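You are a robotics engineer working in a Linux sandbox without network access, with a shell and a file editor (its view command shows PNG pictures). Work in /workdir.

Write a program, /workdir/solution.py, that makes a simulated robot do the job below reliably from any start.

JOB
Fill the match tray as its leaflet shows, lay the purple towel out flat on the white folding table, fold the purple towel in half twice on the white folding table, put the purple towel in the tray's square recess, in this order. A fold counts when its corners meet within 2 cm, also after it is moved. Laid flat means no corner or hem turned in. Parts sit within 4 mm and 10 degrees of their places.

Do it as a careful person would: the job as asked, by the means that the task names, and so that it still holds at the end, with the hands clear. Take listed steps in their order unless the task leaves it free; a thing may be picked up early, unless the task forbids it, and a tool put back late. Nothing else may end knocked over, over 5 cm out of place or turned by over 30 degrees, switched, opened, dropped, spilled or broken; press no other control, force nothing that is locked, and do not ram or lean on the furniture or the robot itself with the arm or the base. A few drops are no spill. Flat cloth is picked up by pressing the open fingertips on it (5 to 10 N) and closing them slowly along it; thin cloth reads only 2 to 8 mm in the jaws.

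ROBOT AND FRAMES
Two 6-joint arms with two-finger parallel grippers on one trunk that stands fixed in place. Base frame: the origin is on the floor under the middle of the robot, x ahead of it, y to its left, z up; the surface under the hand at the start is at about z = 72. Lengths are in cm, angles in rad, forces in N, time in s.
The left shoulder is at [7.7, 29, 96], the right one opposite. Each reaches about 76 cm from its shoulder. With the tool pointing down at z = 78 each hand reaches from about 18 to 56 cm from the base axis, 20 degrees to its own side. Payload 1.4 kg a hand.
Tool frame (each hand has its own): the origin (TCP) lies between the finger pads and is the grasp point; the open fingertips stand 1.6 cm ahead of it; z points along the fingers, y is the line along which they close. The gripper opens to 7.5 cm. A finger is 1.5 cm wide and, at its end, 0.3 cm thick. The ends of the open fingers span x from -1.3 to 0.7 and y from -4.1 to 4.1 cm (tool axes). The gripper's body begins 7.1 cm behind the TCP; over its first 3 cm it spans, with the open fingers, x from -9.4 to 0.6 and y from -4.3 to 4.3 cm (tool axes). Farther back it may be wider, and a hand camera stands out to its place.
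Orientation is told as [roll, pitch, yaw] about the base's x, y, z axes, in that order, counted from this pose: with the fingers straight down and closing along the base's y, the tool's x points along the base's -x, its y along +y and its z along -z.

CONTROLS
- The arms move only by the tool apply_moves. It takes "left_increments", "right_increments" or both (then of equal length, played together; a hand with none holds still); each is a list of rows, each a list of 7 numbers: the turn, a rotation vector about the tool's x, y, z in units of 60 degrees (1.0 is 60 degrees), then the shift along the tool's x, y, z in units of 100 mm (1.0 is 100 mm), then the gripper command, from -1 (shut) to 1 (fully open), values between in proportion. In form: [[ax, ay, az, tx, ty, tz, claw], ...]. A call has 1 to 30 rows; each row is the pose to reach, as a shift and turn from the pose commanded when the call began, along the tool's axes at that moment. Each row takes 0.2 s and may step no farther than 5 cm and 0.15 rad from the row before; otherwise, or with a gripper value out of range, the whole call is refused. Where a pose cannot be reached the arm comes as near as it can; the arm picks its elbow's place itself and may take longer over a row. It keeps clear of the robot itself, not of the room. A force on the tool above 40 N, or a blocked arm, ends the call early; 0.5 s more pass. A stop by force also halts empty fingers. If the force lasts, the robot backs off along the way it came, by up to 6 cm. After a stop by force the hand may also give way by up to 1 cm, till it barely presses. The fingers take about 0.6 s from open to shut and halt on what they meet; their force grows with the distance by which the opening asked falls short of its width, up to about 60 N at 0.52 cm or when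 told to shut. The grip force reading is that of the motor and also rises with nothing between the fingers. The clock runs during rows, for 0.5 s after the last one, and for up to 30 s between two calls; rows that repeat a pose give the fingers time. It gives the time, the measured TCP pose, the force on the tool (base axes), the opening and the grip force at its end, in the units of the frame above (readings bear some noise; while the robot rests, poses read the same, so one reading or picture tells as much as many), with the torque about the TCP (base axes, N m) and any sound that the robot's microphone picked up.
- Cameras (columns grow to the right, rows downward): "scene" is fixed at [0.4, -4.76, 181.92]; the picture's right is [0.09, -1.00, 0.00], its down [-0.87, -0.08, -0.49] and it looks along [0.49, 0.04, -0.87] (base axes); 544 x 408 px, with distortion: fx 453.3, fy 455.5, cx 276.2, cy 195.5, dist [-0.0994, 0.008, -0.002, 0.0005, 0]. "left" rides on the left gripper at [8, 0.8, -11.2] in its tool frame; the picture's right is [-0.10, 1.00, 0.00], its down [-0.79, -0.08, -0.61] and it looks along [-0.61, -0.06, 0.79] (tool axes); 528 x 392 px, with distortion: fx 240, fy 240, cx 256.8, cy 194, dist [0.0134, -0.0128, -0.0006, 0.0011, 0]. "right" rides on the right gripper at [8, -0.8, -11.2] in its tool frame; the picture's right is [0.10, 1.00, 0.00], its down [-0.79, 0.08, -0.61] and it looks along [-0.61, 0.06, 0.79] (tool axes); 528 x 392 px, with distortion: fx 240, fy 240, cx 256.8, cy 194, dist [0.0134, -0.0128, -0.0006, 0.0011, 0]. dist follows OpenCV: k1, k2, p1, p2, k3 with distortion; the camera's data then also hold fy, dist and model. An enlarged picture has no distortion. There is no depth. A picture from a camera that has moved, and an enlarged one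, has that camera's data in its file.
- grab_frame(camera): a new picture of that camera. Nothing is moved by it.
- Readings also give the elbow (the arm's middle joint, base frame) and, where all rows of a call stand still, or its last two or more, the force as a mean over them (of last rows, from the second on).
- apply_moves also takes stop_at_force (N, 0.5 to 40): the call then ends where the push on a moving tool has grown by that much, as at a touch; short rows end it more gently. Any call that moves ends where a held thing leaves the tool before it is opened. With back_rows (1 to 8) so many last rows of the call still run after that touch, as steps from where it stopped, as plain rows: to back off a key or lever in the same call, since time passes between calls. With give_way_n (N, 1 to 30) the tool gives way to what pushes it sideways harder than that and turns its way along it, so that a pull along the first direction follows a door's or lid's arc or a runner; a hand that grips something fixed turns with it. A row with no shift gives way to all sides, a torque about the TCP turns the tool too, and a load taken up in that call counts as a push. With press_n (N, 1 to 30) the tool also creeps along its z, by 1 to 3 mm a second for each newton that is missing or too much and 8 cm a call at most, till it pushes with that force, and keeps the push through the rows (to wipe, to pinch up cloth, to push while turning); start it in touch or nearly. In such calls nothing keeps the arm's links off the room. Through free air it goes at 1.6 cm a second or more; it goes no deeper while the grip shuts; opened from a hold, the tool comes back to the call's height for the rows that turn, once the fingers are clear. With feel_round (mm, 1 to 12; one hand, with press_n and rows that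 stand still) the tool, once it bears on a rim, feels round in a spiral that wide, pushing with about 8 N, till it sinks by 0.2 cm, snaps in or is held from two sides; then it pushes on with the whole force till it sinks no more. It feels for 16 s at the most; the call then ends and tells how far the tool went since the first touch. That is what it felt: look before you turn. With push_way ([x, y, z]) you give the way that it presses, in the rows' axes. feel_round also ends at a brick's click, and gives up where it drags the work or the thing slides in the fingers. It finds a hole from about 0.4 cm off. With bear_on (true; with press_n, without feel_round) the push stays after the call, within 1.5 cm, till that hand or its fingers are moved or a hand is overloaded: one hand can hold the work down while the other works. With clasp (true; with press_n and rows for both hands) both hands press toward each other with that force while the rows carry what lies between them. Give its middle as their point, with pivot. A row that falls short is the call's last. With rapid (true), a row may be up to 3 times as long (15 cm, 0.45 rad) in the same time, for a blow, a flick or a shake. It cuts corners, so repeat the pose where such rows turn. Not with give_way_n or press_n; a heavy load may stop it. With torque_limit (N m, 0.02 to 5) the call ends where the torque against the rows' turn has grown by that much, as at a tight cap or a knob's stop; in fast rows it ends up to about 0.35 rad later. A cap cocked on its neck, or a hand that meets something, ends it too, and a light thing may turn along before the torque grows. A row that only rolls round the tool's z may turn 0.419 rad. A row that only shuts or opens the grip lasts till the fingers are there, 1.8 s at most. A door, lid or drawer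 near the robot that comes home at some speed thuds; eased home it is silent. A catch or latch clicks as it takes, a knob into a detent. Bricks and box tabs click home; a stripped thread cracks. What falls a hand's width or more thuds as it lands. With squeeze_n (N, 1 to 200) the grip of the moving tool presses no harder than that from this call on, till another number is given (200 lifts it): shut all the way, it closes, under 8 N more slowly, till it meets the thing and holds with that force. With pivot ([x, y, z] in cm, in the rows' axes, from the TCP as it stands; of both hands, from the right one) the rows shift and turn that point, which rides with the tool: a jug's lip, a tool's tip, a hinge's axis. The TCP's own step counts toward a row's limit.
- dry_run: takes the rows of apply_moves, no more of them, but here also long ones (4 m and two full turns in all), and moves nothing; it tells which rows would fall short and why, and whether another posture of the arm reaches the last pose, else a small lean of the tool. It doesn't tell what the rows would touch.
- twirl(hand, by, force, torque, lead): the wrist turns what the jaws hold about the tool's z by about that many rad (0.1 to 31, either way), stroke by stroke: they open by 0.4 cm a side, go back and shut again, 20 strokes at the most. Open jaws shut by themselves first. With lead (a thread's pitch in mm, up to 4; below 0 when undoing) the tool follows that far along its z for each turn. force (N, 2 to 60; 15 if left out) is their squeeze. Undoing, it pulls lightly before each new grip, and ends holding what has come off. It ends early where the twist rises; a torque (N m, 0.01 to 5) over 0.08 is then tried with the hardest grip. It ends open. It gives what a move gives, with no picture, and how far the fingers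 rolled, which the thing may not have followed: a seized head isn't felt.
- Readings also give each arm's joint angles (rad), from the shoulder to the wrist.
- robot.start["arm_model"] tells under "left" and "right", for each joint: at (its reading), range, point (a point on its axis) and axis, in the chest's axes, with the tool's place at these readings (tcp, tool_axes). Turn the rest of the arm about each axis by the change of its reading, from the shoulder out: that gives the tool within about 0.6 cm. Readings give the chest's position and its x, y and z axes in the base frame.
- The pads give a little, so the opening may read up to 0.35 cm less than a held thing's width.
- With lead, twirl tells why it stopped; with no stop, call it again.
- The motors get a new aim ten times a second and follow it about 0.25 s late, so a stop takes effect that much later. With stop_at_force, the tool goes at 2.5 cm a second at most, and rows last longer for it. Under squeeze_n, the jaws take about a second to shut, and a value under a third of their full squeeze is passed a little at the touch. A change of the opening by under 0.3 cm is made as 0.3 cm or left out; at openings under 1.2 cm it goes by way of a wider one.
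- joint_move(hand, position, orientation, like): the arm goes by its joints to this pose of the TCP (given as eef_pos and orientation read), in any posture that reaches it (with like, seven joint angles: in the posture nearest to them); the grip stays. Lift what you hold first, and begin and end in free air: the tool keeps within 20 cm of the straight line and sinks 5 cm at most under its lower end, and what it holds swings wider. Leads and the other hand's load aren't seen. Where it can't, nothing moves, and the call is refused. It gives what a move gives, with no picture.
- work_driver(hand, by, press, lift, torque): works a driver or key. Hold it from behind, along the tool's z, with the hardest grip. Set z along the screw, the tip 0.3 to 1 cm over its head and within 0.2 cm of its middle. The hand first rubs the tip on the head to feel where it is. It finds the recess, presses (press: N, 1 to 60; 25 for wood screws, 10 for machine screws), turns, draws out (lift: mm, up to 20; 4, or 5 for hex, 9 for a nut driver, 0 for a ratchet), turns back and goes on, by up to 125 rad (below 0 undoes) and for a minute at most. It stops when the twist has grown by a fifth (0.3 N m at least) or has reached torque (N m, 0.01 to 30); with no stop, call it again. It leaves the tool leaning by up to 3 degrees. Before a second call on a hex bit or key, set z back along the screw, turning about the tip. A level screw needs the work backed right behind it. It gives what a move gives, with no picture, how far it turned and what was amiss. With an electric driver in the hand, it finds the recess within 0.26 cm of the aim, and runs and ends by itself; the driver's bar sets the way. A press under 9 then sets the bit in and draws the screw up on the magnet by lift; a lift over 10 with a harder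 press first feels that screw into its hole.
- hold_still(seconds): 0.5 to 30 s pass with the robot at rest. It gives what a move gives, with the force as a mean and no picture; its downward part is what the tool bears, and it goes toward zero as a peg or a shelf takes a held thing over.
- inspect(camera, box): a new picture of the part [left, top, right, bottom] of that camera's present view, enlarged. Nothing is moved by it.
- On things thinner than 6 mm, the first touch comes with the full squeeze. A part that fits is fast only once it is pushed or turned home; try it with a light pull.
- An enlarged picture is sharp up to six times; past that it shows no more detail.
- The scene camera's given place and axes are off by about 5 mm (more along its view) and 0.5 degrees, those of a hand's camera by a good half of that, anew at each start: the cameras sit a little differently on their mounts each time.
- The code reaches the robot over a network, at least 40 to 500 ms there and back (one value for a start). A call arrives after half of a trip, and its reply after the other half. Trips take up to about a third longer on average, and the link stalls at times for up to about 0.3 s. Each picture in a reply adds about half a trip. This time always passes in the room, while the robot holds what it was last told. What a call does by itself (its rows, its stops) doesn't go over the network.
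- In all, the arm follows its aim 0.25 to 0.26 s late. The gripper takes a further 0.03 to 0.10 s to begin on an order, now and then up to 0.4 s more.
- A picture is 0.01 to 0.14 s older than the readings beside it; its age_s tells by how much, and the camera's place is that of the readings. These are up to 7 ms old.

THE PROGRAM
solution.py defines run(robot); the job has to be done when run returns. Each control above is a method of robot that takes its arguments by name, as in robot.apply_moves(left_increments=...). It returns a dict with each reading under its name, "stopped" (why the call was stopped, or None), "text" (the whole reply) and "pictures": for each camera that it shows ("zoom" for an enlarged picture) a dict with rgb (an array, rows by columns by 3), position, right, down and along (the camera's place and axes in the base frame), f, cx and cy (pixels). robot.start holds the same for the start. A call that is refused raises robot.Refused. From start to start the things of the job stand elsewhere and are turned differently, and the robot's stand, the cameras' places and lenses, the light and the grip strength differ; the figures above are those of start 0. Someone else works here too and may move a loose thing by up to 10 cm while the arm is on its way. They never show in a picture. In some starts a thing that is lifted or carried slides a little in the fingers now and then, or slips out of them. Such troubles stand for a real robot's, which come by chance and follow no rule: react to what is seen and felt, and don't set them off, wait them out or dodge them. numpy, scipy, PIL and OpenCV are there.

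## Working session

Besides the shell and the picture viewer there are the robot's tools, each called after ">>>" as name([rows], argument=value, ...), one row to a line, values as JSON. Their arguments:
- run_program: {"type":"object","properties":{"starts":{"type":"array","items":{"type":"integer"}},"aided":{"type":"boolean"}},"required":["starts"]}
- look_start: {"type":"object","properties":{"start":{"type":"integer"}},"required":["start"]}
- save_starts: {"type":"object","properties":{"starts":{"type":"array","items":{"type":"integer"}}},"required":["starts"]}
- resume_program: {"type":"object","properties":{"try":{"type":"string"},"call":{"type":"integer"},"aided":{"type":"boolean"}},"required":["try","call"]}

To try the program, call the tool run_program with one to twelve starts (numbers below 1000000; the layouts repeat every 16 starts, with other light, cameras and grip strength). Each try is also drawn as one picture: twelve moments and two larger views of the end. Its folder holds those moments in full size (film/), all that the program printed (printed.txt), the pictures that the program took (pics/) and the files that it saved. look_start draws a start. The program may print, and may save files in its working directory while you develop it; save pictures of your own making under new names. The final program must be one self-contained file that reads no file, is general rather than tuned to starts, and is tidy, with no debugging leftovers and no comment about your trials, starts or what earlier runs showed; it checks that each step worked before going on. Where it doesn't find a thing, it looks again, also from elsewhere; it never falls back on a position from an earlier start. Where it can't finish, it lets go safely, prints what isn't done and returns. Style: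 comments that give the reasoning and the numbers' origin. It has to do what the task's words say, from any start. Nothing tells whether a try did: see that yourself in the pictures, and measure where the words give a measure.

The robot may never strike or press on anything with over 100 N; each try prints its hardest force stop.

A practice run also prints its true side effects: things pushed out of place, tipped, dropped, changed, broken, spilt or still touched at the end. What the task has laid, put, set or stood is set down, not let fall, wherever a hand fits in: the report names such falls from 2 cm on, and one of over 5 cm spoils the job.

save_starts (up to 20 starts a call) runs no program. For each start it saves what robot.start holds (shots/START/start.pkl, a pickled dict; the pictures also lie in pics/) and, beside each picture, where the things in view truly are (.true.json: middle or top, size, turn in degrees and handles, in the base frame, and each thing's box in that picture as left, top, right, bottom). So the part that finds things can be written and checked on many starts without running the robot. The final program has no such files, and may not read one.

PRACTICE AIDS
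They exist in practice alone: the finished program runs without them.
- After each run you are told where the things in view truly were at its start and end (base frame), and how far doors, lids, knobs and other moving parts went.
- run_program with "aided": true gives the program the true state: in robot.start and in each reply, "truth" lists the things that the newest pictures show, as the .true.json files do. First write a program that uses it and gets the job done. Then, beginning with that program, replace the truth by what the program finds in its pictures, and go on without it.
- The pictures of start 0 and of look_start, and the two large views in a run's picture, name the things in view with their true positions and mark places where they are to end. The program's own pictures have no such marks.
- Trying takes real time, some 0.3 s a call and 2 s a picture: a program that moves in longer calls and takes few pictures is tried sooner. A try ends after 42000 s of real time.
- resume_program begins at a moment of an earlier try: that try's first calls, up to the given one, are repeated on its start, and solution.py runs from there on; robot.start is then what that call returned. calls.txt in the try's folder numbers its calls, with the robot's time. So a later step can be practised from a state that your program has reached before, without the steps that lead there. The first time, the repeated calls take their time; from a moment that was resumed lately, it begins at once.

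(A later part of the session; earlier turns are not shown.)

>>> run_program(starts=[0,1,3,5,6,7,8,9,11,20,21,28], aided=true)

```text
start 0: the program ran to its end; ended at 1589 s after 738 calls; force stops 0; side effects: none; picture: runs/011_start0/film.png
truly, at the start (base frame, cm): red match ball middle [26.0, -6.0, 75.8], turned -90.0 degrees; yellow match ball middle [34.0, -6.0, 75.8], turned -90.0 degrees; white match ball middle [45.7, -13.1, 75.1], turned 39.0 degrees; blue match chalk middle [39.4, 4.0, 73.3], turned 36.0 degrees; green match chalk middle [32.9, 8.9, 73.3], turned 24.0 degrees; sand shot timer middle [45.0, 11.8, 74.5], turned -7.0 degrees; capped tip pick middle [35.3, -14.7, 74.1], turned 19.0 degrees; round tip shaper middle [51.2, 8.2, 73.5], turned -161.0 degrees; purple towel middle [57.7, -1.8, 74.1], its own corners [[52.9, -2.4, 72.4], [56.5, -10.9, 72.5], [62.8, -9.4, 72.3], [62.6, 9.3, 72.8]], 36% lying open; white folding table top [54.0, 30.0, 72.0], turned -90.0 degrees; tray's square recess top [33.0, -29.9, 72.4], turned -90.0 degrees; wooden match tray middle [39.5, -29.9, 72.9], turned -90.0 degrees; black ball rest middle [34.0, -6.0, 72.6], turned -90.0 degrees; match tray leaflet middle [78.1, -19.8, 85.3], turned -91.0 degrees
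truly, at the end (base frame, cm): red match ball middle [26.0, -6.0, 75.8], turned -90.0 degrees; yellow match ball middle [34.0, -6.0, 75.8], turned -90.0 degrees; white match ball middle [46.3, -22.9, 75.9], turned 26.0 degrees; blue match chalk middle [39.4, 4.0, 73.3], turned 36.0 degrees; green match chalk middle [32.9, 8.9, 73.3], turned 24.0 degrees; sand shot timer middle [45.0, 11.8, 74.5], turned -7.0 degrees; capped tip pick middle [35.3, -14.7, 74.1], turned 19.0 degrees; round tip shaper middle [51.3, 8.1, 73.5], turned -161.0 degrees; purple towel middle [50.0, 29.4, 72.6], its own corners [[55.0, 44.1, 72.7], [36.1, 26.7, 72.3], [39.1, 19.7, 72.3], [52.4, 41.2, 72.9]], 58% lying open; white folding table top [54.0, 30.0, 72.0], turned -90.0 degrees; tray's square recess top [33.0, -29.9, 72.4], turned -90.0 degrees; green t-shirt middle [36.9, 62.0, 75.5], its own corners (two of the hem, then the upper outer ends) [[28.8, 62.5, 72.2], [36.4, 64.3, 72.1], [38.5, 52.2, 72.1], [30.8, 69.3, 72.3]], the middle of its top edge [46.1, 56.7, 72.2], 17% lying open; wooden match tray middle [39.5, -29.9, 72.9], turned -90.0 degrees
fill: the white ball is not in its place
error Trouble('the towel would not lie flat')

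start 1: the program ran to its end; ended at 936 s after 498 calls; force stops 0; side effects: none; picture: runs/011_start1/film.png
truly, at the start (base frame, cm): red match ball middle [29.0, -11.8, 75.8], turned -89.0 degrees; yellow match ball middle [37.0, -11.7, 75.8], turned -89.0 degrees; white match ball middle [42.1, 8.8, 75.1], turned -98.0 degrees; blue match chalk middle [28.1, 1.2, 73.3], turned -21.0 degrees; green match chalk middle [31.2, -20.7, 73.3], turned -73.0 degrees; sand shot timer middle [22.7, -18.2, 74.5], turned 144.0 degrees; capped tip pick middle [49.0, -20.1, 74.1], turned -7.0 degrees; round tip shaper middle [39.4, -1.2, 73.5], turned -28.0 degrees; purple towel middle [57.8, -1.1, 73.9], its own corners [[51.2, -2.5, 72.5], [53.2, -11.8, 72.3], [59.5, -9.4, 73.4], [64.9, 8.4, 72.6]], 35% lying open; white folding table top [54.0, 25.0, 72.0], turned -90.0 degrees; tray's square recess top [33.0, -34.9, 72.4], turned -90.0 degrees; black ball rest middle [37.0, -11.7, 72.6], turned -89.0 degrees; wooden match tray middle [39.5, -34.9, 72.9], turned -90.0 degrees; match tray leaflet middle [78.4, -25.8, 85.3], turned -91.0 degrees
truly, at the end (base frame, cm): red match ball middle [29.0, -11.8, 75.8], turned -89.0 degrees; yellow match ball middle [37.0, -11.7, 75.8], turned -89.0 degrees; white match ball middle [46.3, -27.9, 75.9], turned -139.0 degrees; blue match chalk middle [28.1, 1.2, 73.3], turned -21.0 degrees; green match chalk middle [31.2, -20.7, 73.3], turned -73.0 degrees; sand shot timer middle [22.7, -18.2, 74.5], turned 144.0 degrees; capped tip pick middle [49.0, -20.1, 74.1], turned -7.0 degrees; round tip shaper middle [39.4, -1.2, 73.5], turned -28.0 degrees; purple towel middle [32.9, -34.3, 73.9],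 its own corners [[27.4, -41.0, 73.0], [28.0, -41.4, 74.2], [28.5, -41.5, 74.8], [27.2, -40.2, 75.4]], 26% lying open; white folding table top [54.0, 25.0, 72.0], turned -90.0 degrees; tray's square recess top [33.0, -34.9, 72.4], turned -90.0 degrees; green t-shirt middle [36.9, 57.0, 75.5], its own corners (two of the hem, then the upper outer ends) [[28.8, 57.5, 72.2], [36.4, 59.3, 72.1], [38.5, 47.2, 72.1], [30.8, 64.3, 72.3]], the middle of its top edge [46.1, 51.7, 72.2], 17% lying open; wooden match tray middle [39.5, -34.9, 72.9], turned -90.0 degrees; folded green t-shirt middle [37.3, 86.5, 75.1], turned -89.0 degrees
fill: the white ball is not in its place
ok maxH 1.84 max3 2.54

start 3: the program ran to its end; ended at 1234 s after 679 calls; force stops 0; side effects: none; picture: runs/011_start3/film.png
truly, at the start (base frame, cm): red match ball middle [21.0, 4.0, 75.8], turned -90.0 degrees; yellow match ball middle [29.0, 4.0, 75.8], turned -90.0 degrees; white match ball middle [26.0, 20.7, 75.1], turned 10.0 degrees; blue match chalk middle [17.5, -4.0, 73.3], turned -117.0 degrees; green match chalk middle [56.3, -2.7, 73.3], turned -47.0 degrees; sand shot timer middle [56.0, 22.7, 74.5], turned -58.0 degrees; capped tip pick middle [22.6, -2.6, 74.1], turned 118.0 degrees; round tip shaper middle [36.6, 11.9, 73.5], turned 70.0 degrees; purple towel middle [54.8, 10.0, 73.9], its own corners [[48.2, 9.1, 72.3], [53.5, 2.0, 72.4], [57.9, 1.8, 72.6], [60.2, 23.8, 72.8]], 39% lying open; white folding table top [49.0, 40.0, 72.0], turned -90.0 degrees; tray's square recess top [28.0, -19.9, 72.4], turned -90.0 degrees; black ball rest middle [29.0, 4.0, 72.6], turned -90.0 degrees; wooden match tray middle [34.5, -19.9, 72.9], turned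 -90.0 degrees; match tray leaflet middle [74.0, -10.8, 85.3], turned -92.0 degrees
truly, at the end (base frame, cm): red match ball middle [21.0, 4.0, 75.8], turned -90.0 degrees; yellow match ball middle [29.0, 4.0, 75.8], turned -90.0 degrees; white match ball middle [41.3, -12.9, 75.9], turned -29.0 degrees; blue match chalk middle [17.5, -4.0, 73.3], turned -117.0 degrees; green match chalk middle [56.3, -2.7, 73.3], turned -47.0 degrees; sand shot timer middle [53.8, 29.8, 73.2], turned -122.0 degrees; capped tip pick middle [22.6, -2.6, 74.1], turned 118.0 degrees; round tip shaper middle [36.6, 11.9, 73.5], turned 70.0 degrees; purple towel middle [41.6, 38.8, 73.0], its own corners [[47.7, 40.9, 72.3], [58.1, 36.0, 72.5], [40.0, 53.5, 72.4], [34.3, 44.1, 73.7]], 62% lying open; white folding table top [49.0, 40.0, 72.0], turned -90.0 degrees; tray's square recess top [28.0, -19.9, 72.4], turned -90.0 degrees; green t-shirt middle [31.9, 72.0, 75.5], its own corners (two of the hem, then the upper outer ends) [[23.8, 72.5, 72.2], [31.4, 74.3, 72.1], [33.5, 62.2, 72.1], [25.8, 79.3, 72.3]], the middle of its top edge [41.1, 66.7, 72.2], 17% lying open
fill: the white ball is not in its place
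error Trouble('the towel would not lie flat')

start 5: the program ran to its end; ended at 1455 s after 735 calls; force stops 0; side effects: none; picture: runs/011_start5/film.png
truly, at the start (base frame, cm): red match ball middle [21.0, -11.0, 75.8], turned -90.0 degrees; yellow match ball middle [28.7, -18.0, 75.1], turned 3.0 degrees; white match ball middle [43.7, -10.0, 75.1], turned -14.0 degrees; blue match chalk middle [18.2, 7.3, 73.3], turned -127.0 degrees; green match chalk middle [24.4, -0.5, 73.3], turned 61.0 degrees; sand shot timer middle [35.4, -17.7, 74.5], turned -98.0 degrees; capped tip pick middle [30.8, 1.4, 74.1], turned 61.0 degrees; round tip shaper middle [42.4, -18.8, 73.5], turned -80.0 degrees; purple towel middle [53.7, -7.1, 73.9], its own corners [[48.2, -7.6, 72.4], [53.3, -16.6, 72.5], [58.4, -14.7, 72.3], [57.6, 4.3, 72.8]], 36% lying open; white folding table top [49.0, 25.0, 72.0], turned -90.0 degrees; tray's square recess top [28.0, -34.9, 72.4], turned -90.0 degrees; black ball rest middle [29.0, -11.0, 72.6], turned -90.0 degrees; wooden match tray middle [34.5, -34.9, 72.9], turned -90.0 degrees
truly, at the end (base frame, cm): yellow match ball middle [28.7, -18.0, 75.1], turned 3.0 degrees; blue match chalk middle [18.2, 7.3, 73.3], turned -127.0 degrees; green match chalk middle [24.4, -0.5, 73.3], turned 61.0 degrees; sand shot timer middle [35.4, -17.7, 74.5], turned -98.0 degrees; capped tip pick middle [27.9, 1.6, 72.8], turned 80.0 degrees; round tip shaper middle [42.4, -18.8, 73.5], turned -80.0 degrees; purple towel middle [40.7, 8.6, 72.4], its own corners [[52.3, -4.3, 73.7], [54.1, 20.4, 73.0], [28.8, 22.2, 72.6], [27.2, -2.9, 72.3]], 100% lying open; white folding table top [49.0, 25.0, 72.0], turned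 -90.0 degrees; tray's square recess top [28.0, -34.9, 72.4], turned -90.0 degrees; wooden match tray middle [34.5, -34.9, 72.9], turned -90.0 degrees
fill: the red ball is not in its place
error Trouble('the towel would not stay folded')

start 6: the program ran to its end; ended at 1274 s after 669 calls; force stops 0; side effects: none; picture: runs/011_start6/film.png
truly, at the start (base frame, cm): red match ball middle [27.9, 10.9, 75.1], turned -159.0 degrees; yellow match ball middle [34.0, -6.0, 75.8], turned -90.0 degrees; white match ball middle [42.0, -6.0, 75.8], turned -90.0 degrees; blue match chalk middle [25.2, -12.6, 73.3], turned 175.0 degrees; green match chalk middle [47.4, -14.2, 73.3], turned 49.0 degrees; sand shot timer middle [37.2, 1.3, 74.5], turned -72.0 degrees; capped tip pick middle [42.0, -13.1, 74.1], turned -145.0 degrees; round tip shaper middle [35.7, 10.6, 73.5], turned -54.0 degrees; purple towel middle [59.9, -3.0, 73.9], its own corners [[53.3, -4.0, 72.3], [58.6, -11.1, 72.3], [62.7, -11.3, 72.7], [65.3, 10.8, 72.8]], 39% lying open; white folding table top [54.0, 30.0, 72.0], turned -90.0 degrees; tray's square recess top [33.0, -29.9, 72.4], turned -90.0 degrees; black ball rest middle [34.0, -6.0, 72.6], turned -90.0 degrees; wooden match tray middle [39.5, -29.9, 72.9], turned -90.0 degrees
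truly, at the end (base frame, cm): red match ball middle [27.9, 10.9, 75.1], turned -159.0 degrees; yellow match ball middle [34.0, -6.0, 75.8], turned -90.0 degrees; white match ball middle [46.3, -22.8, 75.9], turned -106.0 degrees; blue match chalk middle [25.2, -12.6, 73.3], turned 175.0 degrees; green match chalk middle [47.4, -14.2, 73.3], turned 49.0 degrees; sand shot timer middle [37.2, 1.3, 74.5], turned -72.0 degrees; capped tip pick middle [42.0, -13.1, 74.1], turned -145.0 degrees; round tip shaper middle [35.7, 10.6, 73.5], turned -54.0 degrees; purple towel middle [45.8, 35.9, 73.3], its own corners [[60.4, 26.6, 74.0], [36.1, 31.3, 73.4], [32.5, 35.5, 72.3], [50.4, 35.3, 72.3]], 41% lying open; white folding table top [54.0, 30.0, 72.0], turned -90.0 degrees; tray's square recess top [33.0, -29.9, 72.4], turned -90.0 degrees; green t-shirt middle [36.9, 62.0, 75.5], its own corners (two of the hem, then the upper outer ends) [[28.8, 62.5, 72.2], [36.4, 64.3, 72.1], [38.5, 52.2, 72.1], [30.8, 69.3, 72.3]], the middle of its top edge [46.1, 56.7, 72.2], 17% lying open
fill: the white ball is not in its place
error Trouble('the towel would not lie flat')

start 7: the program ran to its end; ended at 1221 s after 616 calls; force stops 0; side effects: mt towel on the floor; picture: runs/011_start7/film.png
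truly, at the start (base frame, cm): red match ball middle [19.5, -10.2, 75.8], turned -101.0 degrees; yellow match ball middle [27.3, -11.8, 75.8], turned -101.0 degrees; white match ball middle [19.6, 4.1, 75.1], turned 173.0 degrees; blue match chalk middle [41.7, 7.5, 73.3], turned -148.0 degrees; green match chalk middle [33.3, 8.0, 73.3], turned -46.0 degrees; sand shot timer middle [34.0, -0.4, 74.5], turned -110.0 degrees; capped tip pick middle [32.7, -19.8, 74.1], turned -4.0 degrees; round tip shaper middle [43.6, -13.3, 73.5], turned 27.0 degrees; purple towel middle [54.4, -3.6, 73.7], its own corners [[48.4, -4.5, 72.3], [53.3, -12.3, 72.4], [59.7, -11.2, 72.4], [58.3, 10.3, 72.8]], 43% lying open; white folding table top [49.0, 25.0, 72.0], turned -90.0 degrees; tray's square recess top [28.0, -34.9, 72.4], turned -90.0 degrees; black ball rest middle [27.3, -11.8, 72.6], turned -101.0 degrees; wooden match tray middle [34.5, -34.9, 72.9], turned -90.0 degrees; match tray leaflet middle [75.0, -20.9, 85.3], turned -89.0 degrees
truly, at the end (base frame, cm): red match ball middle [41.3, -34.8, 75.9], turned -144.0 degrees; yellow match ball middle [41.3, -41.8, 75.9], turned 139.0 degrees; white match ball middle [41.3, -27.8, 75.9], turned -150.0 degrees; blue match chalk middle [41.7, 7.5, 73.3], turned -148.0 degrees; green match chalk middle [33.3, 8.0, 73.3], turned -46.0 degrees; sand shot timer middle [34.0, -0.4, 74.5], turned -110.0 degrees; capped tip pick middle [32.7, -19.8, 74.1], turned -4.0 degrees; round tip shaper middle [43.6, -13.3, 73.5], turned 27.0 degrees; purple towel middle [26.3, -57.5, 1.6], its own corners [[23.8, -60.7, 0.3], [33.3, -58.5, 0.3], [37.3, -52.5, 0.3], [14.9, -53.2, 0.3]], 36% lying open; white folding table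 top [49.0, 25.0, 72.0], turned -90.0 degrees; tray's square recess top [28.0, -34.9, 72.4], turned -90.0 degrees; green t-shirt middle [31.9, 57.0, 75.5], its own corners (two of the hem, then the upper outer ends) [[23.8, 57.5, 72.2], [31.4, 59.3, 72.1], [33.5, 47.2, 72.1], [25.8, 64.3, 72.3]], the middle of its top edge [41.1, 51.7, 72.2], 17% lying open; wooden match tray middle [34.5, -34.8, 72.9], turned -90.0 degrees
fill: the yellow ball is not in its place
error Trouble('the towel was not found')

start 8: the program ran to its end; ended at 1656 s after 772 calls; force stops 0; side effects: none; picture: runs/011_start8/film.png
truly, at the start (base frame, cm): red match ball middle [21.0, -11.0, 75.8], turned -90.0 degrees; yellow match ball middle [35.6, -18.1, 75.1], turned 35.0 degrees; white match ball middle [46.0, 11.0, 75.1], turned 67.0 degrees; blue match chalk middle [52.7, -17.9, 73.3], turned -174.0 degrees; green match chalk middle [25.4, 9.2, 73.3], turned 116.0 degrees; sand shot timer middle [45.8, -19.7, 74.5], turned -12.0 degrees; capped tip pick middle [25.2, -18.6, 74.1], turned -94.0 degrees; round tip shaper middle [36.6, 6.8, 73.5], turned -158.0 degrees; purple towel middle [52.7, -6.8, 74.1], its own corners [[47.9, -7.4, 72.4], [51.5, -15.9, 72.5], [57.8, -14.4, 72.3], [57.6, 4.3, 72.8]], 36% lying open; white folding table top [49.0, 25.0, 72.0], turned -90.0 degrees; tray's square recess top [28.0, -34.9, 72.4], turned -90.0 degrees; black ball rest middle [29.0, -11.0, 72.6], turned -90.0 degrees; wooden match tray middle [34.5, -34.9, 72.9], turned -90.0 degrees
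truly, at the end (base frame, cm): red match ball middle [21.0, -11.0, 75.8], turned -90.0 degrees; yellow match ball middle [35.6, -18.1, 75.1], turned 35.0 degrees; white match ball middle [41.3, -27.8, 75.9], turned 74.0 degrees; blue match chalk middle [52.7, -17.9, 73.3], turned -174.0 degrees; green match chalk middle [25.4, 9.2, 73.3], turned 116.0 degrees; sand shot timer middle [45.8, -19.7, 74.5], turned -12.0 degrees; capped tip pick middle [25.2, -18.6, 74.1], turned -94.0 degrees; round tip shaper middle [32.8, 11.0, 73.5], turned -170.0 degrees; purple towel middle [42.5, 10.9, 72.6], its own corners [[53.0, -3.5, 73.3], [57.0, 21.4, 72.3], [31.6, 25.1, 72.3], [28.0, 1.4, 72.3]], 98% lying open; white folding table top [49.0, 25.0, 72.0], turned -90.0 degrees; tray's square recess top [28.0, -34.8, 72.4], turned -90.0 degrees; black ball rest middle [29.0, -11.0, 72.6], turned -90.0 degrees; match tray leaflet middle [73.5, -17.5, 85.3], turned -92.0 degrees; wooden match tray middle [34.5, -34.8, 72.9], turned -90.0 degrees
fill: the white ball is not in its place
error Trouble('the towel would not lie flat')

start 9: the program ran to its end; ended at 1183 s after 596 calls; force stops 0; side effects: mt towel on the floor; picture: runs/011_start9/film.png
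truly, at the start (base frame, cm): red match ball middle [24.0, -3.4, 75.8], turned -90.0 degrees; yellow match ball middle [32.0, -3.4, 75.8], turned -90.0 degrees; white match ball middle [40.0, -3.3, 75.8], turned -90.0 degrees; blue match chalk middle [26.5, -10.1, 73.3], turned -87.0 degrees; green match chalk middle [36.9, -14.8, 73.3], turned 81.0 degrees; sand shot timer middle [49.4, 9.6, 74.5], turned 91.0 degrees; capped tip pick middle [33.2, 3.6, 74.1], turned -157.0 degrees; round tip shaper middle [59.8, -11.4, 73.5], turned -91.0 degrees; purple towel middle [57.7, -1.8, 74.1], its own corners [[52.9, -2.4, 72.4], [56.5, -10.9, 72.5], [62.8, -9.4, 72.3], [62.6, 9.3, 72.8]], 36% lying open; white folding table top [54.0, 30.0, 72.0], turned -90.0 degrees; tray's square recess top [33.0, -29.9, 72.4], turned -90.0 degrees; black ball rest middle [32.0, -3.4, 72.6], turned -90.0 degrees; wooden match tray middle [39.5, -29.9, 72.9], turned -90.0 degrees
truly, at the end (base frame, cm): red match ball middle [24.0, -3.4, 75.8], turned -90.0 degrees; yellow match ball middle [32.0, -3.4, 75.8], turned -90.0 degrees; white match ball middle [46.3, -22.8, 75.9], turned -126.0 degrees; blue match chalk middle [26.5, -10.1, 73.3], turned -87.0 degrees; green match chalk middle [36.9, -14.8, 73.3], turned 81.0 degrees; sand shot timer middle [49.4, 9.6, 74.5], turned 91.0 degrees; capped tip pick middle [33.2, 3.6, 74.1], turned -157.0 degrees; round tip shaper middle [59.8, -11.4, 73.5], turned -91.0 degrees; purple towel middle [9.7, 53.1, 1.4], its own corners [[5.0, 58.4, 2.4], [20.1, 58.3, 0.3], [9.8, 64.3, 0.3], [13.7, 39.5, 0.5]], 38% lying open; white folding table top [54.0, 30.0, 72.0], turned -90.0 degrees; tray's square recess top [33.0, -29.9, 72.4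], turned -90.0 degrees; green t-shirt middle [36.9, 62.0, 75.4], its own corners (two of the hem, then the upper outer ends) [[28.8, 62.5, 72.2], [36.4, 64.3, 72.1], [38.4, 52.2, 72.1], [30.8, 69.3, 72.3]], the middle of its top edge [46.1, 56.8, 72.2], 17% lying open; wooden match tray middle [39.5, -29.8, 72.9], turned -90.0 degrees
fill: the white ball is not in its place
error Trouble('the towel was not found')

start 11: the program ran to its end; ended at 1474 s after 730 calls; force stops 0; side effects: none; picture: runs/011_start11/film.png
truly, at the start (base frame, cm): red match ball middle [20.1, 3.1, 75.8], turned -91.0 degrees; yellow match ball middle [28.1, 3.0, 75.8], turned -91.0 degrees; white match ball middle [36.1, 2.8, 75.8], turned -91.0 degrees; blue match chalk middle [41.7, 13.4, 73.3], turned -37.0 degrees; green match chalk middle [21.9, -3.7, 73.3], turned -94.0 degrees; sand shot timer middle [31.4, -3.3, 74.5], turned -92.0 degrees; capped tip pick middle [50.8, -6.1, 74.1], turned -13.0 degrees; round tip shaper middle [43.6, 0.2, 73.5], turned -72.0 degrees; purple towel middle [54.0, 11.7, 73.9], its own corners [[48.3, 11.2, 72.4], [53.5, 3.4, 72.4], [59.7, 4.6, 72.3], [58.1, 24.6, 72.8]], 41% lying open; white folding table top [49.0, 40.0, 72.0], turned -90.0 degrees; tray's square recess top [28.0, -19.9, 72.4], turned -90.0 degrees; black ball rest middle [28.1, 3.0, 72.6], turned -91.0 degrees; wooden match tray middle [34.5, -19.9, 72.9], turned -90.0 degrees
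truly, at the end (base frame, cm): red match ball middle [20.1, 3.1, 75.8], turned -91.0 degrees; yellow match ball middle [28.1, 3.0, 75.8], turned -91.0 degrees; white match ball middle [41.3, -12.9, 75.9], turned -78.0 degrees; blue match chalk middle [41.7, 13.4, 73.3], turned -37.0 degrees; green match chalk middle [21.9, -3.7, 73.3], turned -94.0 degrees; sand shot timer middle [31.4, -3.3, 74.5], turned -92.0 degrees; capped tip pick middle [50.8, -6.1, 74.1], turned -13.0 degrees; round tip shaper middle [43.6, 0.2, 73.5], turned -72.0 degrees; purple towel middle [40.4, 21.2, 73.6], its own corners [[47.7, 18.6, 72.3], [40.4, 29.2, 75.3], [29.4, 25.5, 72.9], [46.4, 8.2, 72.3]], 41% lying open; white folding table top [49.0, 40.0, 72.0], turned -90.0 degrees; tray's square recess top [28.0, -19.9, 72.4], turned -90.0 degrees; green t-shirt middle [31.9, 72.0, 75.5], its own corners (two of the hem, then the upper outer ends) [[23.8, 72.5, 72.2], [31.4, 74.3, 72.1], [33.5, 62.2, 72.1], [25.8, 79.3, 72.3]], the middle of its top edge [41.1, 66.7, 72.2], 17% lying open
fill: the white ball is not in its place
error Trouble('the towel would not lie flat')

start 20: the program ran to its end; ended at 665 s after 331 calls; force stops 0; side effects: none; picture: runs/011_start20/film.png
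truly, at the start (base frame, cm): red match ball middle [26.0, -6.0, 75.8], turned -90.0 degrees; yellow match ball middle [34.0, -6.0, 75.8], turned -90.0 degrees; white match ball middle [44.7, -11.8, 75.1], turned -9.0 degrees; blue match chalk middle [25.7, 9.4, 73.3], turned -170.0 degrees; green match chalk middle [26.9, 4.0, 73.3], turned 47.0 degrees; sand shot timer middle [36.0, 4.0, 74.5], turned 8.0 degrees; capped tip pick middle [25.6, -13.5, 74.1], turned -20.0 degrees; round tip shaper middle [34.4, -12.9, 73.5], turned -36.0 degrees; purple towel middle [58.7, -4.6, 73.8], its own corners [[51.8, -5.5, 72.4], [57.3, -12.7, 72.4], [62.6, -12.3, 72.3], [63.9, 9.1, 72.7]], 41% lying open; white folding table top [54.0, 30.0, 72.0], turned -90.0 degrees; tray's square recess top [33.0, -29.9, 72.4], turned -90.0 degrees; black ball rest middle [34.0, -6.0, 72.6], turned -90.0 degrees; wooden match tray middle [39.5, -29.9, 72.9], turned -90.0 degrees
truly, at the end (base frame, cm): red match ball middle [26.0, -6.0, 75.8], turned -90.0 degrees; yellow match ball middle [34.0, -6.0, 75.8], turned -90.0 degrees; white match ball middle [44.7, -11.8, 75.1], turned -9.0 degrees; blue match chalk middle [25.7, 9.4, 73.3], turned -170.0 degrees; green match chalk middle [26.9, 4.0, 73.3], turned 47.0 degrees; sand shot timer middle [34.6, -1.8, 74.5], turned -106.0 degrees; capped tip pick middle [25.6, -13.5, 74.1], turned -20.0 degrees; round tip shaper middle [34.4, -12.9, 73.5], turned -36.0 degrees; purple towel middle [48.0, 28.8, 73.3], its own corners [[56.6, 35.1, 72.4], [54.4, 34.3, 72.7], [34.9, 28.9, 72.4], [33.7, 28.6, 74.1]], 38% lying open; white folding table top [54.0, 30.0, 72.0], turned -90.0 degrees; tray's square recess top [33.0, -29.9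, 72.4], turned -90.0 degrees; green t-shirt middle [36.9, 62.0, 75.5], its own corners (two of the hem, then the upper outer ends) [[28.8, 62.5, 72.2], [36.4, 64.3, 72.1], [38.5, 52.2, 72.1], [30.8, 69.3, 72.3]], the middle of its top edge [46.1, 56.7, 72.2], 17% lying open; wooden match tray middle [39.5, -29.9, 72.9], turned -90.0 degrees
error Trouble('the towel would not lie flat')

start 21: the program ran to its end; ended at 744 s after 308 calls; force stops 0; side effects: none; picture: runs/011_start21/film.png
truly, at the start (base frame, cm): red match ball middle [21.0, -11.0, 75.8], turned -90.0 degrees; yellow match ball middle [28.7, -18.0, 75.1], turned 3.0 degrees; white match ball middle [43.7, -10.0, 75.1], turned -14.0 degrees; blue match chalk middle [18.2, 7.3, 73.3], turned -127.0 degrees; green match chalk middle [24.4, -0.5, 73.3], turned 61.0 degrees; sand shot timer middle [35.4, -17.7, 74.5], turned -98.0 degrees; capped tip pick middle [30.8, 1.4, 74.1], turned 61.0 degrees; round tip shaper middle [42.4, -18.8, 73.5], turned -80.0 degrees; purple towel middle [53.7, -7.1, 73.9], its own corners [[48.2, -7.6, 72.4], [53.3, -16.6, 72.5], [58.4, -14.7, 72.3], [57.6, 4.3, 72.8]], 36% lying open; white folding table top [49.0, 25.0, 72.0], turned -90.0 degrees; tray's square recess top [28.0, -34.9, 72.4], turned -90.0 degrees; black ball rest middle [29.0, -11.0, 72.6], turned -90.0 degrees; wooden match tray middle [34.5, -34.9, 72.9], turned -90.0 degrees
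truly, at the end (base frame, cm): red match ball middle [21.0, -11.0, 75.8], turned -90.0 degrees; yellow match ball middle [28.7, -18.0, 75.1], turned 3.0 degrees; white match ball middle [43.7, -10.0, 75.1], turned -14.0 degrees; blue match chalk middle [18.2, 7.3, 73.3], turned -127.0 degrees; green match chalk middle [24.4, -0.5, 73.3], turned 61.0 degrees; sand shot timer middle [35.4, -17.7, 74.5], turned -98.0 degrees; capped tip pick middle [30.8, 1.4, 74.1], turned 61.0 degrees; round tip shaper middle [42.4, -18.8, 73.5], turned -80.0 degrees; purple towel middle [41.2, 18.1, 73.4], its own corners [[28.8, 14.4, 72.3], [50.1, 26.1, 72.3], [50.7, 24.7, 72.3], [28.8, 13.8, 72.6]], 37% lying open; white folding table top [49.0, 25.0, 72.0], turned -90.0 degrees; tray's square recess top [28.0, -34.9, 72.4], turned -90.0 degrees; green t-shirt middle [31.9, 57.0, 75.5], its own corners (two of the hem, then the upper outer ends) [[23.8, 57.5, 72.2], [31.4, 59.3, 72.1], [33.5, 47.2, 72.1], [25.8, 64.3, 72.3]], the middle of its top edge [41.1, 51.7, 72.2], 17% lying open; wooden match tray middle [34.5, -34.9, 72.9], turned -90.0 degrees; folded green t-shirt middle [32.3, 86.5, 75.1], turned -89.0 degrees; folded green t-shirt middle [33.2, 85.8, 73.0], turned -91.0 degrees; black ball rest middle [29.0, -11.0, 72.6], turned -90.0 degrees
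error Trouble('the towel would not lie flat')

start 28: the program ran to its end; ended at 339 s after 175 calls; force stops 0; side effects: none; picture: runs/011_start28/film.png
truly, at the start (base frame, cm): red match ball middle [19.7, -15.6, 75.8], turned -89.0 degrees; yellow match ball middle [36.2, -4.8, 75.1], turned -25.0 degrees; white match ball middle [44.0, -18.5, 75.1], turned -142.0 degrees; blue match chalk middle [45.8, -25.3, 73.3], turned 113.0 degrees; green match chalk middle [26.3, -23.4, 73.3], turned -165.0 degrees; sand shot timer middle [31.3, -22.9, 74.5], turned 16.0 degrees; capped tip pick middle [24.4, 0.0, 74.1], turned -43.0 degrees; round tip shaper middle [54.4, -26.1, 73.5], turned -79.0 degrees; purple towel middle [53.2, -11.8, 74.0], its own corners [[47.9, -12.4, 72.4], [52.5, -21.3, 72.5], [57.7, -19.5, 72.3], [57.6, -0.7, 72.8]], 36% lying open; white folding table top [49.0, 20.0, 72.0], turned -90.0 degrees; tray's square recess top [28.0, -39.9, 72.4], turned -90.0 degrees; black ball rest middle [27.7, -15.5, 72.6], turned -89.0 degrees; wooden match tray middle [34.5, -39.9, 72.9], turned -90.0 degrees
truly, at the end (base frame, cm): red match ball middle [19.7, -15.6, 75.8], turned -89.0 degrees; yellow match ball middle [36.2, -3.9, 75.1], turned -23.0 degrees; white match ball middle [44.0, -18.5, 75.1], turned -142.0 degrees; blue match chalk middle [45.8, -25.3, 73.3], turned 113.0 degrees; green match chalk middle [26.3, -23.4, 73.3], turned -165.0 degrees; sand shot timer middle [31.3, -22.9, 74.5], turned 16.0 degrees; capped tip pick middle [24.4, 0.0, 74.1], turned -43.0 degrees; round tip shaper middle [54.4, -26.1, 73.5], turned -79.0 degrees; purple towel middle [33.8, 8.8, 73.2], its own corners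 [[25.8, 5.3, 73.6], [26.6, 3.7, 72.3], [28.5, 3.2, 73.1], [26.9, 4.2, 72.8]], 28% lying open; white folding table top [49.0, 20.0, 72.0], turned -90.0 degrees; tray's square recess top [28.0, -39.9, 72.4], turned -90.0 degrees; green t-shirt middle [31.9, 52.0, 75.5], its own corners (two of the hem, then the upper outer ends) [[23.8, 52.5, 72.2], [31.4, 54.3, 72.1], [33.5, 42.2, 72.1], [25.8, 59.3, 72.3]], the middle of its top edge [41.1, 46.7, 72.2], 17% lying open; wooden match tray middle [34.5, -39.9, 72.9], turned -90.0 degrees; folded green t-shirt middle [32.3, 81.5, 75.1], turned -89.0 degrees; folded green t-shirt middle [33.2, 80.8, 73.0], turned -91.0 degrees
error Trouble('the recess is out of reach')
```

```bash
cd /workdir; head -40 runs/011_start0/dev.txt | cut -c1-260; echo; head -60 runs/011_start7/dev.txt | cut -c1-260
```

```text
[   5.3   22 p3] fit q 1.0 dc [ 0.97 -0.12  0.64] dR [ 0.24  0.42 -0.21]
[  11.9   37 p4] fingertips left [-0.11  0.02 -0.27 -0.01]
[  16.8   49 p5] fit q 0.997 dc [-0.12  1.4   0.02] dR [-0.81 -0.13 -0.78]
[  19.8   59 p6] fit q 1.0 dc [0.05 2.44 0.05] dR [-0.95  0.17 -0.91]
[  22.6   69 p7] fit q 0.883 dc [-1.41  0.52  0.22] dR [-0.01  0.01  2.  ]
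[  40.5  106 p8] fingertips right [ 0.01 -0.39  0.19 -0.37]
[  45.1  119 p9] fit q 0.997 dc [1.42 1.12 0.38] dR [-1.95  2.56 -0.06]
[  48.0  128 p10] fit q 0.997 dc [2.11 1.85 0.32] dR [-2.59  2.7  -1.23]
[  51.9  137 p11] fit q 0.994 dc [ 2.69  2.89 -0.06] dR [-3.21  3.46 -4.32]
[  51.9  137 p11] adjust tray [ 39.44 -29.8    0.  ] -0.08 (array([ 0.  ,  0.14,  0.04, -0.81,  0.64, -1.85]), array([-0.47,  0.24,  0.13]), array([  8.04,   0.94, -11.33])) (array([ 0.12,  0.29,  0.73,  1.86, -1.92, -2.43]), array([1.11, 0.8 , 0.33]), array([
[  51.9  137 p11] fit q 1.0 dc [0.02 1.02 0.72] dR [ 0.3   0.46 -0.29]
[  56.8  149 p13] search [('white ball', np.float64(0.85), 0.2), ('red ball', np.float64(0.92), 0.3), ('yellow ball', np.float64(0.93), 0.3), ('blue chalk', np.float64(0.83), 0.1), ('green chalk', np.float64(0.81), 0.1), ('timer', np.float64(0.87), 0.1), ('pic
[  56.8  149 p13] plan white ball cost 0.19 right take yaw/tilt 30.0 8.0 seat put 14.92 8.0
[  64.5  165 p14]    pfit white ball q 0.917 d [0.  0.  0.1]
[  64.5  168 p15]    pfit white ball q 0.958 d [0.03 0.05 0.07]
[  64.5  168 p15] close_look True [ 45.68 -12.58  75.15] vs truth [-0.02  0.52  0.05]
[  73.9  188 p15] take_part [-0.08 -0.    0.54] gap 6.08
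[  76.2  197 p16] fit q 0.995 dc [-0.04  0.01 -0.05] dR [-0.35  0.15  0.17]
[  82.2  218 p17] fit q 0.991 dc [ 0.14 -0.01 -0.08] dR [-0.49  0.19 -0.29]
[  82.2  218 p17]    pfit white ball q 0.0 d [0. 0. 0.]
[  82.2  218 p17] check_seated False true off [ 0.    0.   -0.05] 4
[  84.5  224 p18] fit q 1.0 dc [0.01 0.06 0.03] dR [-0.23 -0.16 -0.31]
[  84.5  224 p18]    pfit white ball q 0.0 d [0. 0. 0.]
[  84.5  224 p18] check_seated False true off [ 0.    0.   -0.05] 4
[  98.1  253 p19] fit q 0.988 dc [ 0.04  0.12 -0.08] dR [ 0.08 -0.05 -0.05]
[  98.1  253 p19]    pfit white ball q 0.0 d [0. 0. 0.]
[  98.1  253 p19] check_seated False true off [ 0.    0.   -0.05] 4
[ 106.4  272 p21] search [('white ball', np.float64(0.99), 0.1)]
[ 106.4  273 p21] plan white ball cost 0.882 right take yaw/tilt 15.0 8.0 seat put 14.749 8.0
[ 113.6  287 p22]    pfit white ball q 0.896 d [0.   0.   0.79]
[ 113.6  289 p23]    pfit white ball q 0.75 d [0.01 0.02 0.8 ]
[ 113.6  289 p23] close_look True [ 46.25 -22.54  75.88] vs truth [-0.05  0.36 -0.02]
[ 121.6  308 p23] take_part [-0.42  0.    0.52] gap 6.08
[ 123.2  316 p24] fit q 0.991 dc [ 0.09  0.14 -0.01] dR [-0.14  0.27  0.03]
[ 129.6  335 p25] fit q 1.0 dc [ 0.17 -0.01 -0.09] dR [-0.25  0.22 -0.17]
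[ 129.6  335 p25]    pfit white ball q 0.0 d [0. 0. 0.]
[ 129.6  335 p25] check_seated False true off [ 0.    0.   -0.05] 9
[ 131.9  340 p26] fit q 0.992 dc [0.02 0.03 0.  ] dR [-0.34 -0.13 -0.36]
[ 131.9  340 p26]    pfit white ball q 0.0 d [0. 0. 0.]
[ 131.9  340 p26] check_seated False true off [ 0.    0.   -0.05] 9

[   5.6   24 p3] fit q 0.997 dc [0.7  0.81 0.55] dR [-0.11  0.25 -0.19]
[  12.9   41 p4] fingertips left [ 0.03 -0.09 -0.18 -0.03]
[  17.7   58 p5] fit q 1.0 dc [ 0.71 -2.85 -0.47] dR [3.38 0.49 1.99]
[  20.3   65 p6] fit q 0.273 dc [ 3.47  0.73 -1.59] dR [-2.76  4.07 -2.97]
[  22.8   74 p7] fit q 0.285 dc [-2.52 -5.07 -0.05] dR [ 3.02 -2.12  1.76]
[  25.7   81 p8] fit q 0.978 dc [ 1.23 -2.34 -0.27] dR [ 3.56  1.38 -0.95]
[  28.2   87 p9] fit q 0.998 dc [ 2.37 -3.33 -0.37] dR [ 3.36  0.45 -0.99]
[  44.6  124 p10] fingertips right [-0.03 -0.14  0.   -0.12]
[  49.2  135 p11] fit q 0.997 dc [-0.67  0.01 -0.07] dR [-0.27 -1.32  0.38]
[  52.1  142 p12] fit q 1.0 dc [-1.69  0.83  0.03] dR [-0.13 -1.38 -1.24]
[  55.9  150 p13] fit q 1.0 dc [-1.26  0.91  0.06] dR [-0.61 -1.42  0.08]
[  55.9  150 p13] adjust tray [ 34.47 -35.52   0.  ] 0.006 (array([ 0.56,  1.18,  0.55,  1.94,  1.54, -0.34]), array([ 0.33, -0.86,  0.52]), array([  8.27,   0.76, -11.44])) (array([ 0.16,  0.05,  0.02, -1.08, -0.32,  0.25]), array([-0.48, -0.47,  0.19]), arra
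[  55.9  150 p13] fit q 0.997 dc [0.2  0.34 0.55] dR [-0.14  0.27 -0.19]
[  67.2  182 p16] search [('white ball', np.float64(0.67), 0.5), ('red ball', np.float64(0.94), 0.5), ('yellow ball', np.float64(0.89), 0.2), ('blue chalk', np.float64(0.73), 0.4), ('green chalk', np.float64(0.75), 0.4), ('timer', np.float64(0.91), 0.3), ('pic
[  67.2  182 p16] plan white ball cost 1.767 right take yaw/tilt -33.963 -32.751 seat put 0.006 8.0
[  73.9  201 p17]    pfit white ball q 0.979 d [0.   0.   0.62]
[  73.9  204 p18]    pfit white ball q 1.0 d [0.02 0.01 0.59]
[  73.9  204 p18] close_look True [18.97  4.13 75.66] vs truth [-0.63  0.03  0.56]
[  80.5  223 p18] take_part [-0.39  0.    0.59] gap 6.08
[  84.8  237 p19] fit q 1.0 dc [-0.   -0.03  0.04] dR [-0.19  0.16  0.02]
[  90.7  251 p20] fit q 0.992 dc [ 0.08 -0.01 -0.01] dR [-0.18  0.18 -0.08]
[  90.7  251 p20]    pfit white ball q 0.0 d [0. 0. 0.]
[  90.7  251 p20] check_seated False true off [ 0.    0.   -0.05] 41
[  92.7  256 p21] fit q 1.0 dc [ 0.16 -0.03 -0.  ] dR [-0.39 -0.25 -0.3 ]
[  92.7  256 p21]    pfit white ball q 0.278 d [0.03 0.04 0.  ]
[  92.7  256 p21] check_seated False true off [ 0.    0.   -0.05] 41
[ 104.5  280 p22] fit q 0.996 dc [ 0.15  0.18 -0.1 ] dR [-0.22 -0.21 -0.03]
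[ 104.5  280 p22]    pfit white ball q 0.0 d [0. 0. 0.]
[ 104.5  280 p22] check_seated False true off [ 0.    0.   -0.05] 41
[ 113.0  301 p24] search [('white ball', np.float64(0.96), 0.7)]
[ 113.0  301 p24] plan white ball cost 1.19 right take yaw/tilt -0.0 8.0 seat put -0.011 8.0
[ 118.2  316 p25]    pfit white ball q 0.896 d [-0.    0.    0.82]
[ 118.2  318 p26]    pfit white ball q 0.708 d [0.03 0.02 0.81]
[ 118.2  318 p26] close_look True [ 41.31 -28.24  75.88] vs truth [ 0.01 -0.34 -0.02]
[ 126.7  341 p26] take_part [-0.14 -0.    0.5 ] gap 6.08
[ 128.1  351 p27] fit q 1.0 dc [0.07 0.07 0.04] dR [-0.17  0.14  0.04]
[ 133.9  368 p28] fit q 1.0 dc [ 0.08  0.06 -0.03] dR [-0.28  0.21 -0.02]
[ 133.9  368 p28]    pfit white ball q 0.0 d [0. 0. 0.]
[ 133.9  368 p28] check_seated False true off [ 0.    0.   -0.05] 40
[ 135.9  374 p29] fit q 0.996 dc [ 0.18 -0.   -0.02] dR [-0.35  0.01 -0.27]
[ 135.9  374 p29]    pfit white ball q 0.0 d [0. 0. 0.]
[ 135.9  374 p29] check_seated False true off [ 0.    0.   -0.05] 40
[ 147.9  400 p30] fit q 1.0 dc [ 0.11  0.15 -0.09] dR [-0.35 -0.08 -0.15]
[ 147.9  400 p30]    pfit white ball q 0.0 d [0. 0. 0.]
[ 147.9  400 p30] check_seated False true off [ 0.    0.   -0.05] 40
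[ 156.4  419 p32] search [('white ball', np.float64(0.95), 0.7)]
[ 156.4  419 p32] plan white ball cost 1.202 right take yaw/tilt -0.0 8.0 seat put -0.051 8.0
[ 161.6  432 p33]    pfit white ball q 0.875 d [-0.   -0.    0.85]
[ 161.6  434 p34]    pfit white ball q 0.521 d [0.29 0.07 0.54]
[ 161.6  434 p34] close_look True [ 41.66 -28.18  75.62] vs truth [ 0.36 -0.28 -0.28]
[ 169.0  453 p34] take_part [-0.41  0.    0.43] gap 6.08
[ 170.3  459 p35] fit q 1.0 dc [ 0.07 -0.02  0.03] dR [-0.22  0.19  0.01]
[ 176.3  476 p36] fit q 0.992 dc [ 0.07 -0.03 -0.02] dR [-0.26  0.15 -0.29]
[ 176.3  476 p36]    pfit white ball q 0.0 d [0. 0. 0.]
[ 176.3  476 p36] check_seated False true off [ 0.    0.   -0.05] 24
[ 178.4  481 p37] fit q 0.996 dc [ 0.14  0.02 -0.02] dR [-0.43 -0.22 -0.34]
[ 178.4  481 p37]    pfit white ball q 0.139 d [0.06 0.07 0.  ]
[ 178.4  481 p37] check_seated False true off [ 0.    0.   -0.05] 24
[ 190.4  516 p38] fit q 0.996 dc [ 0.09  0.25 -0.06] dR [-0.27 -0.17 -0.05]
[ 190.4  516 p38]    pfit white ball q 0.0 d [0. 0. 0.]
```

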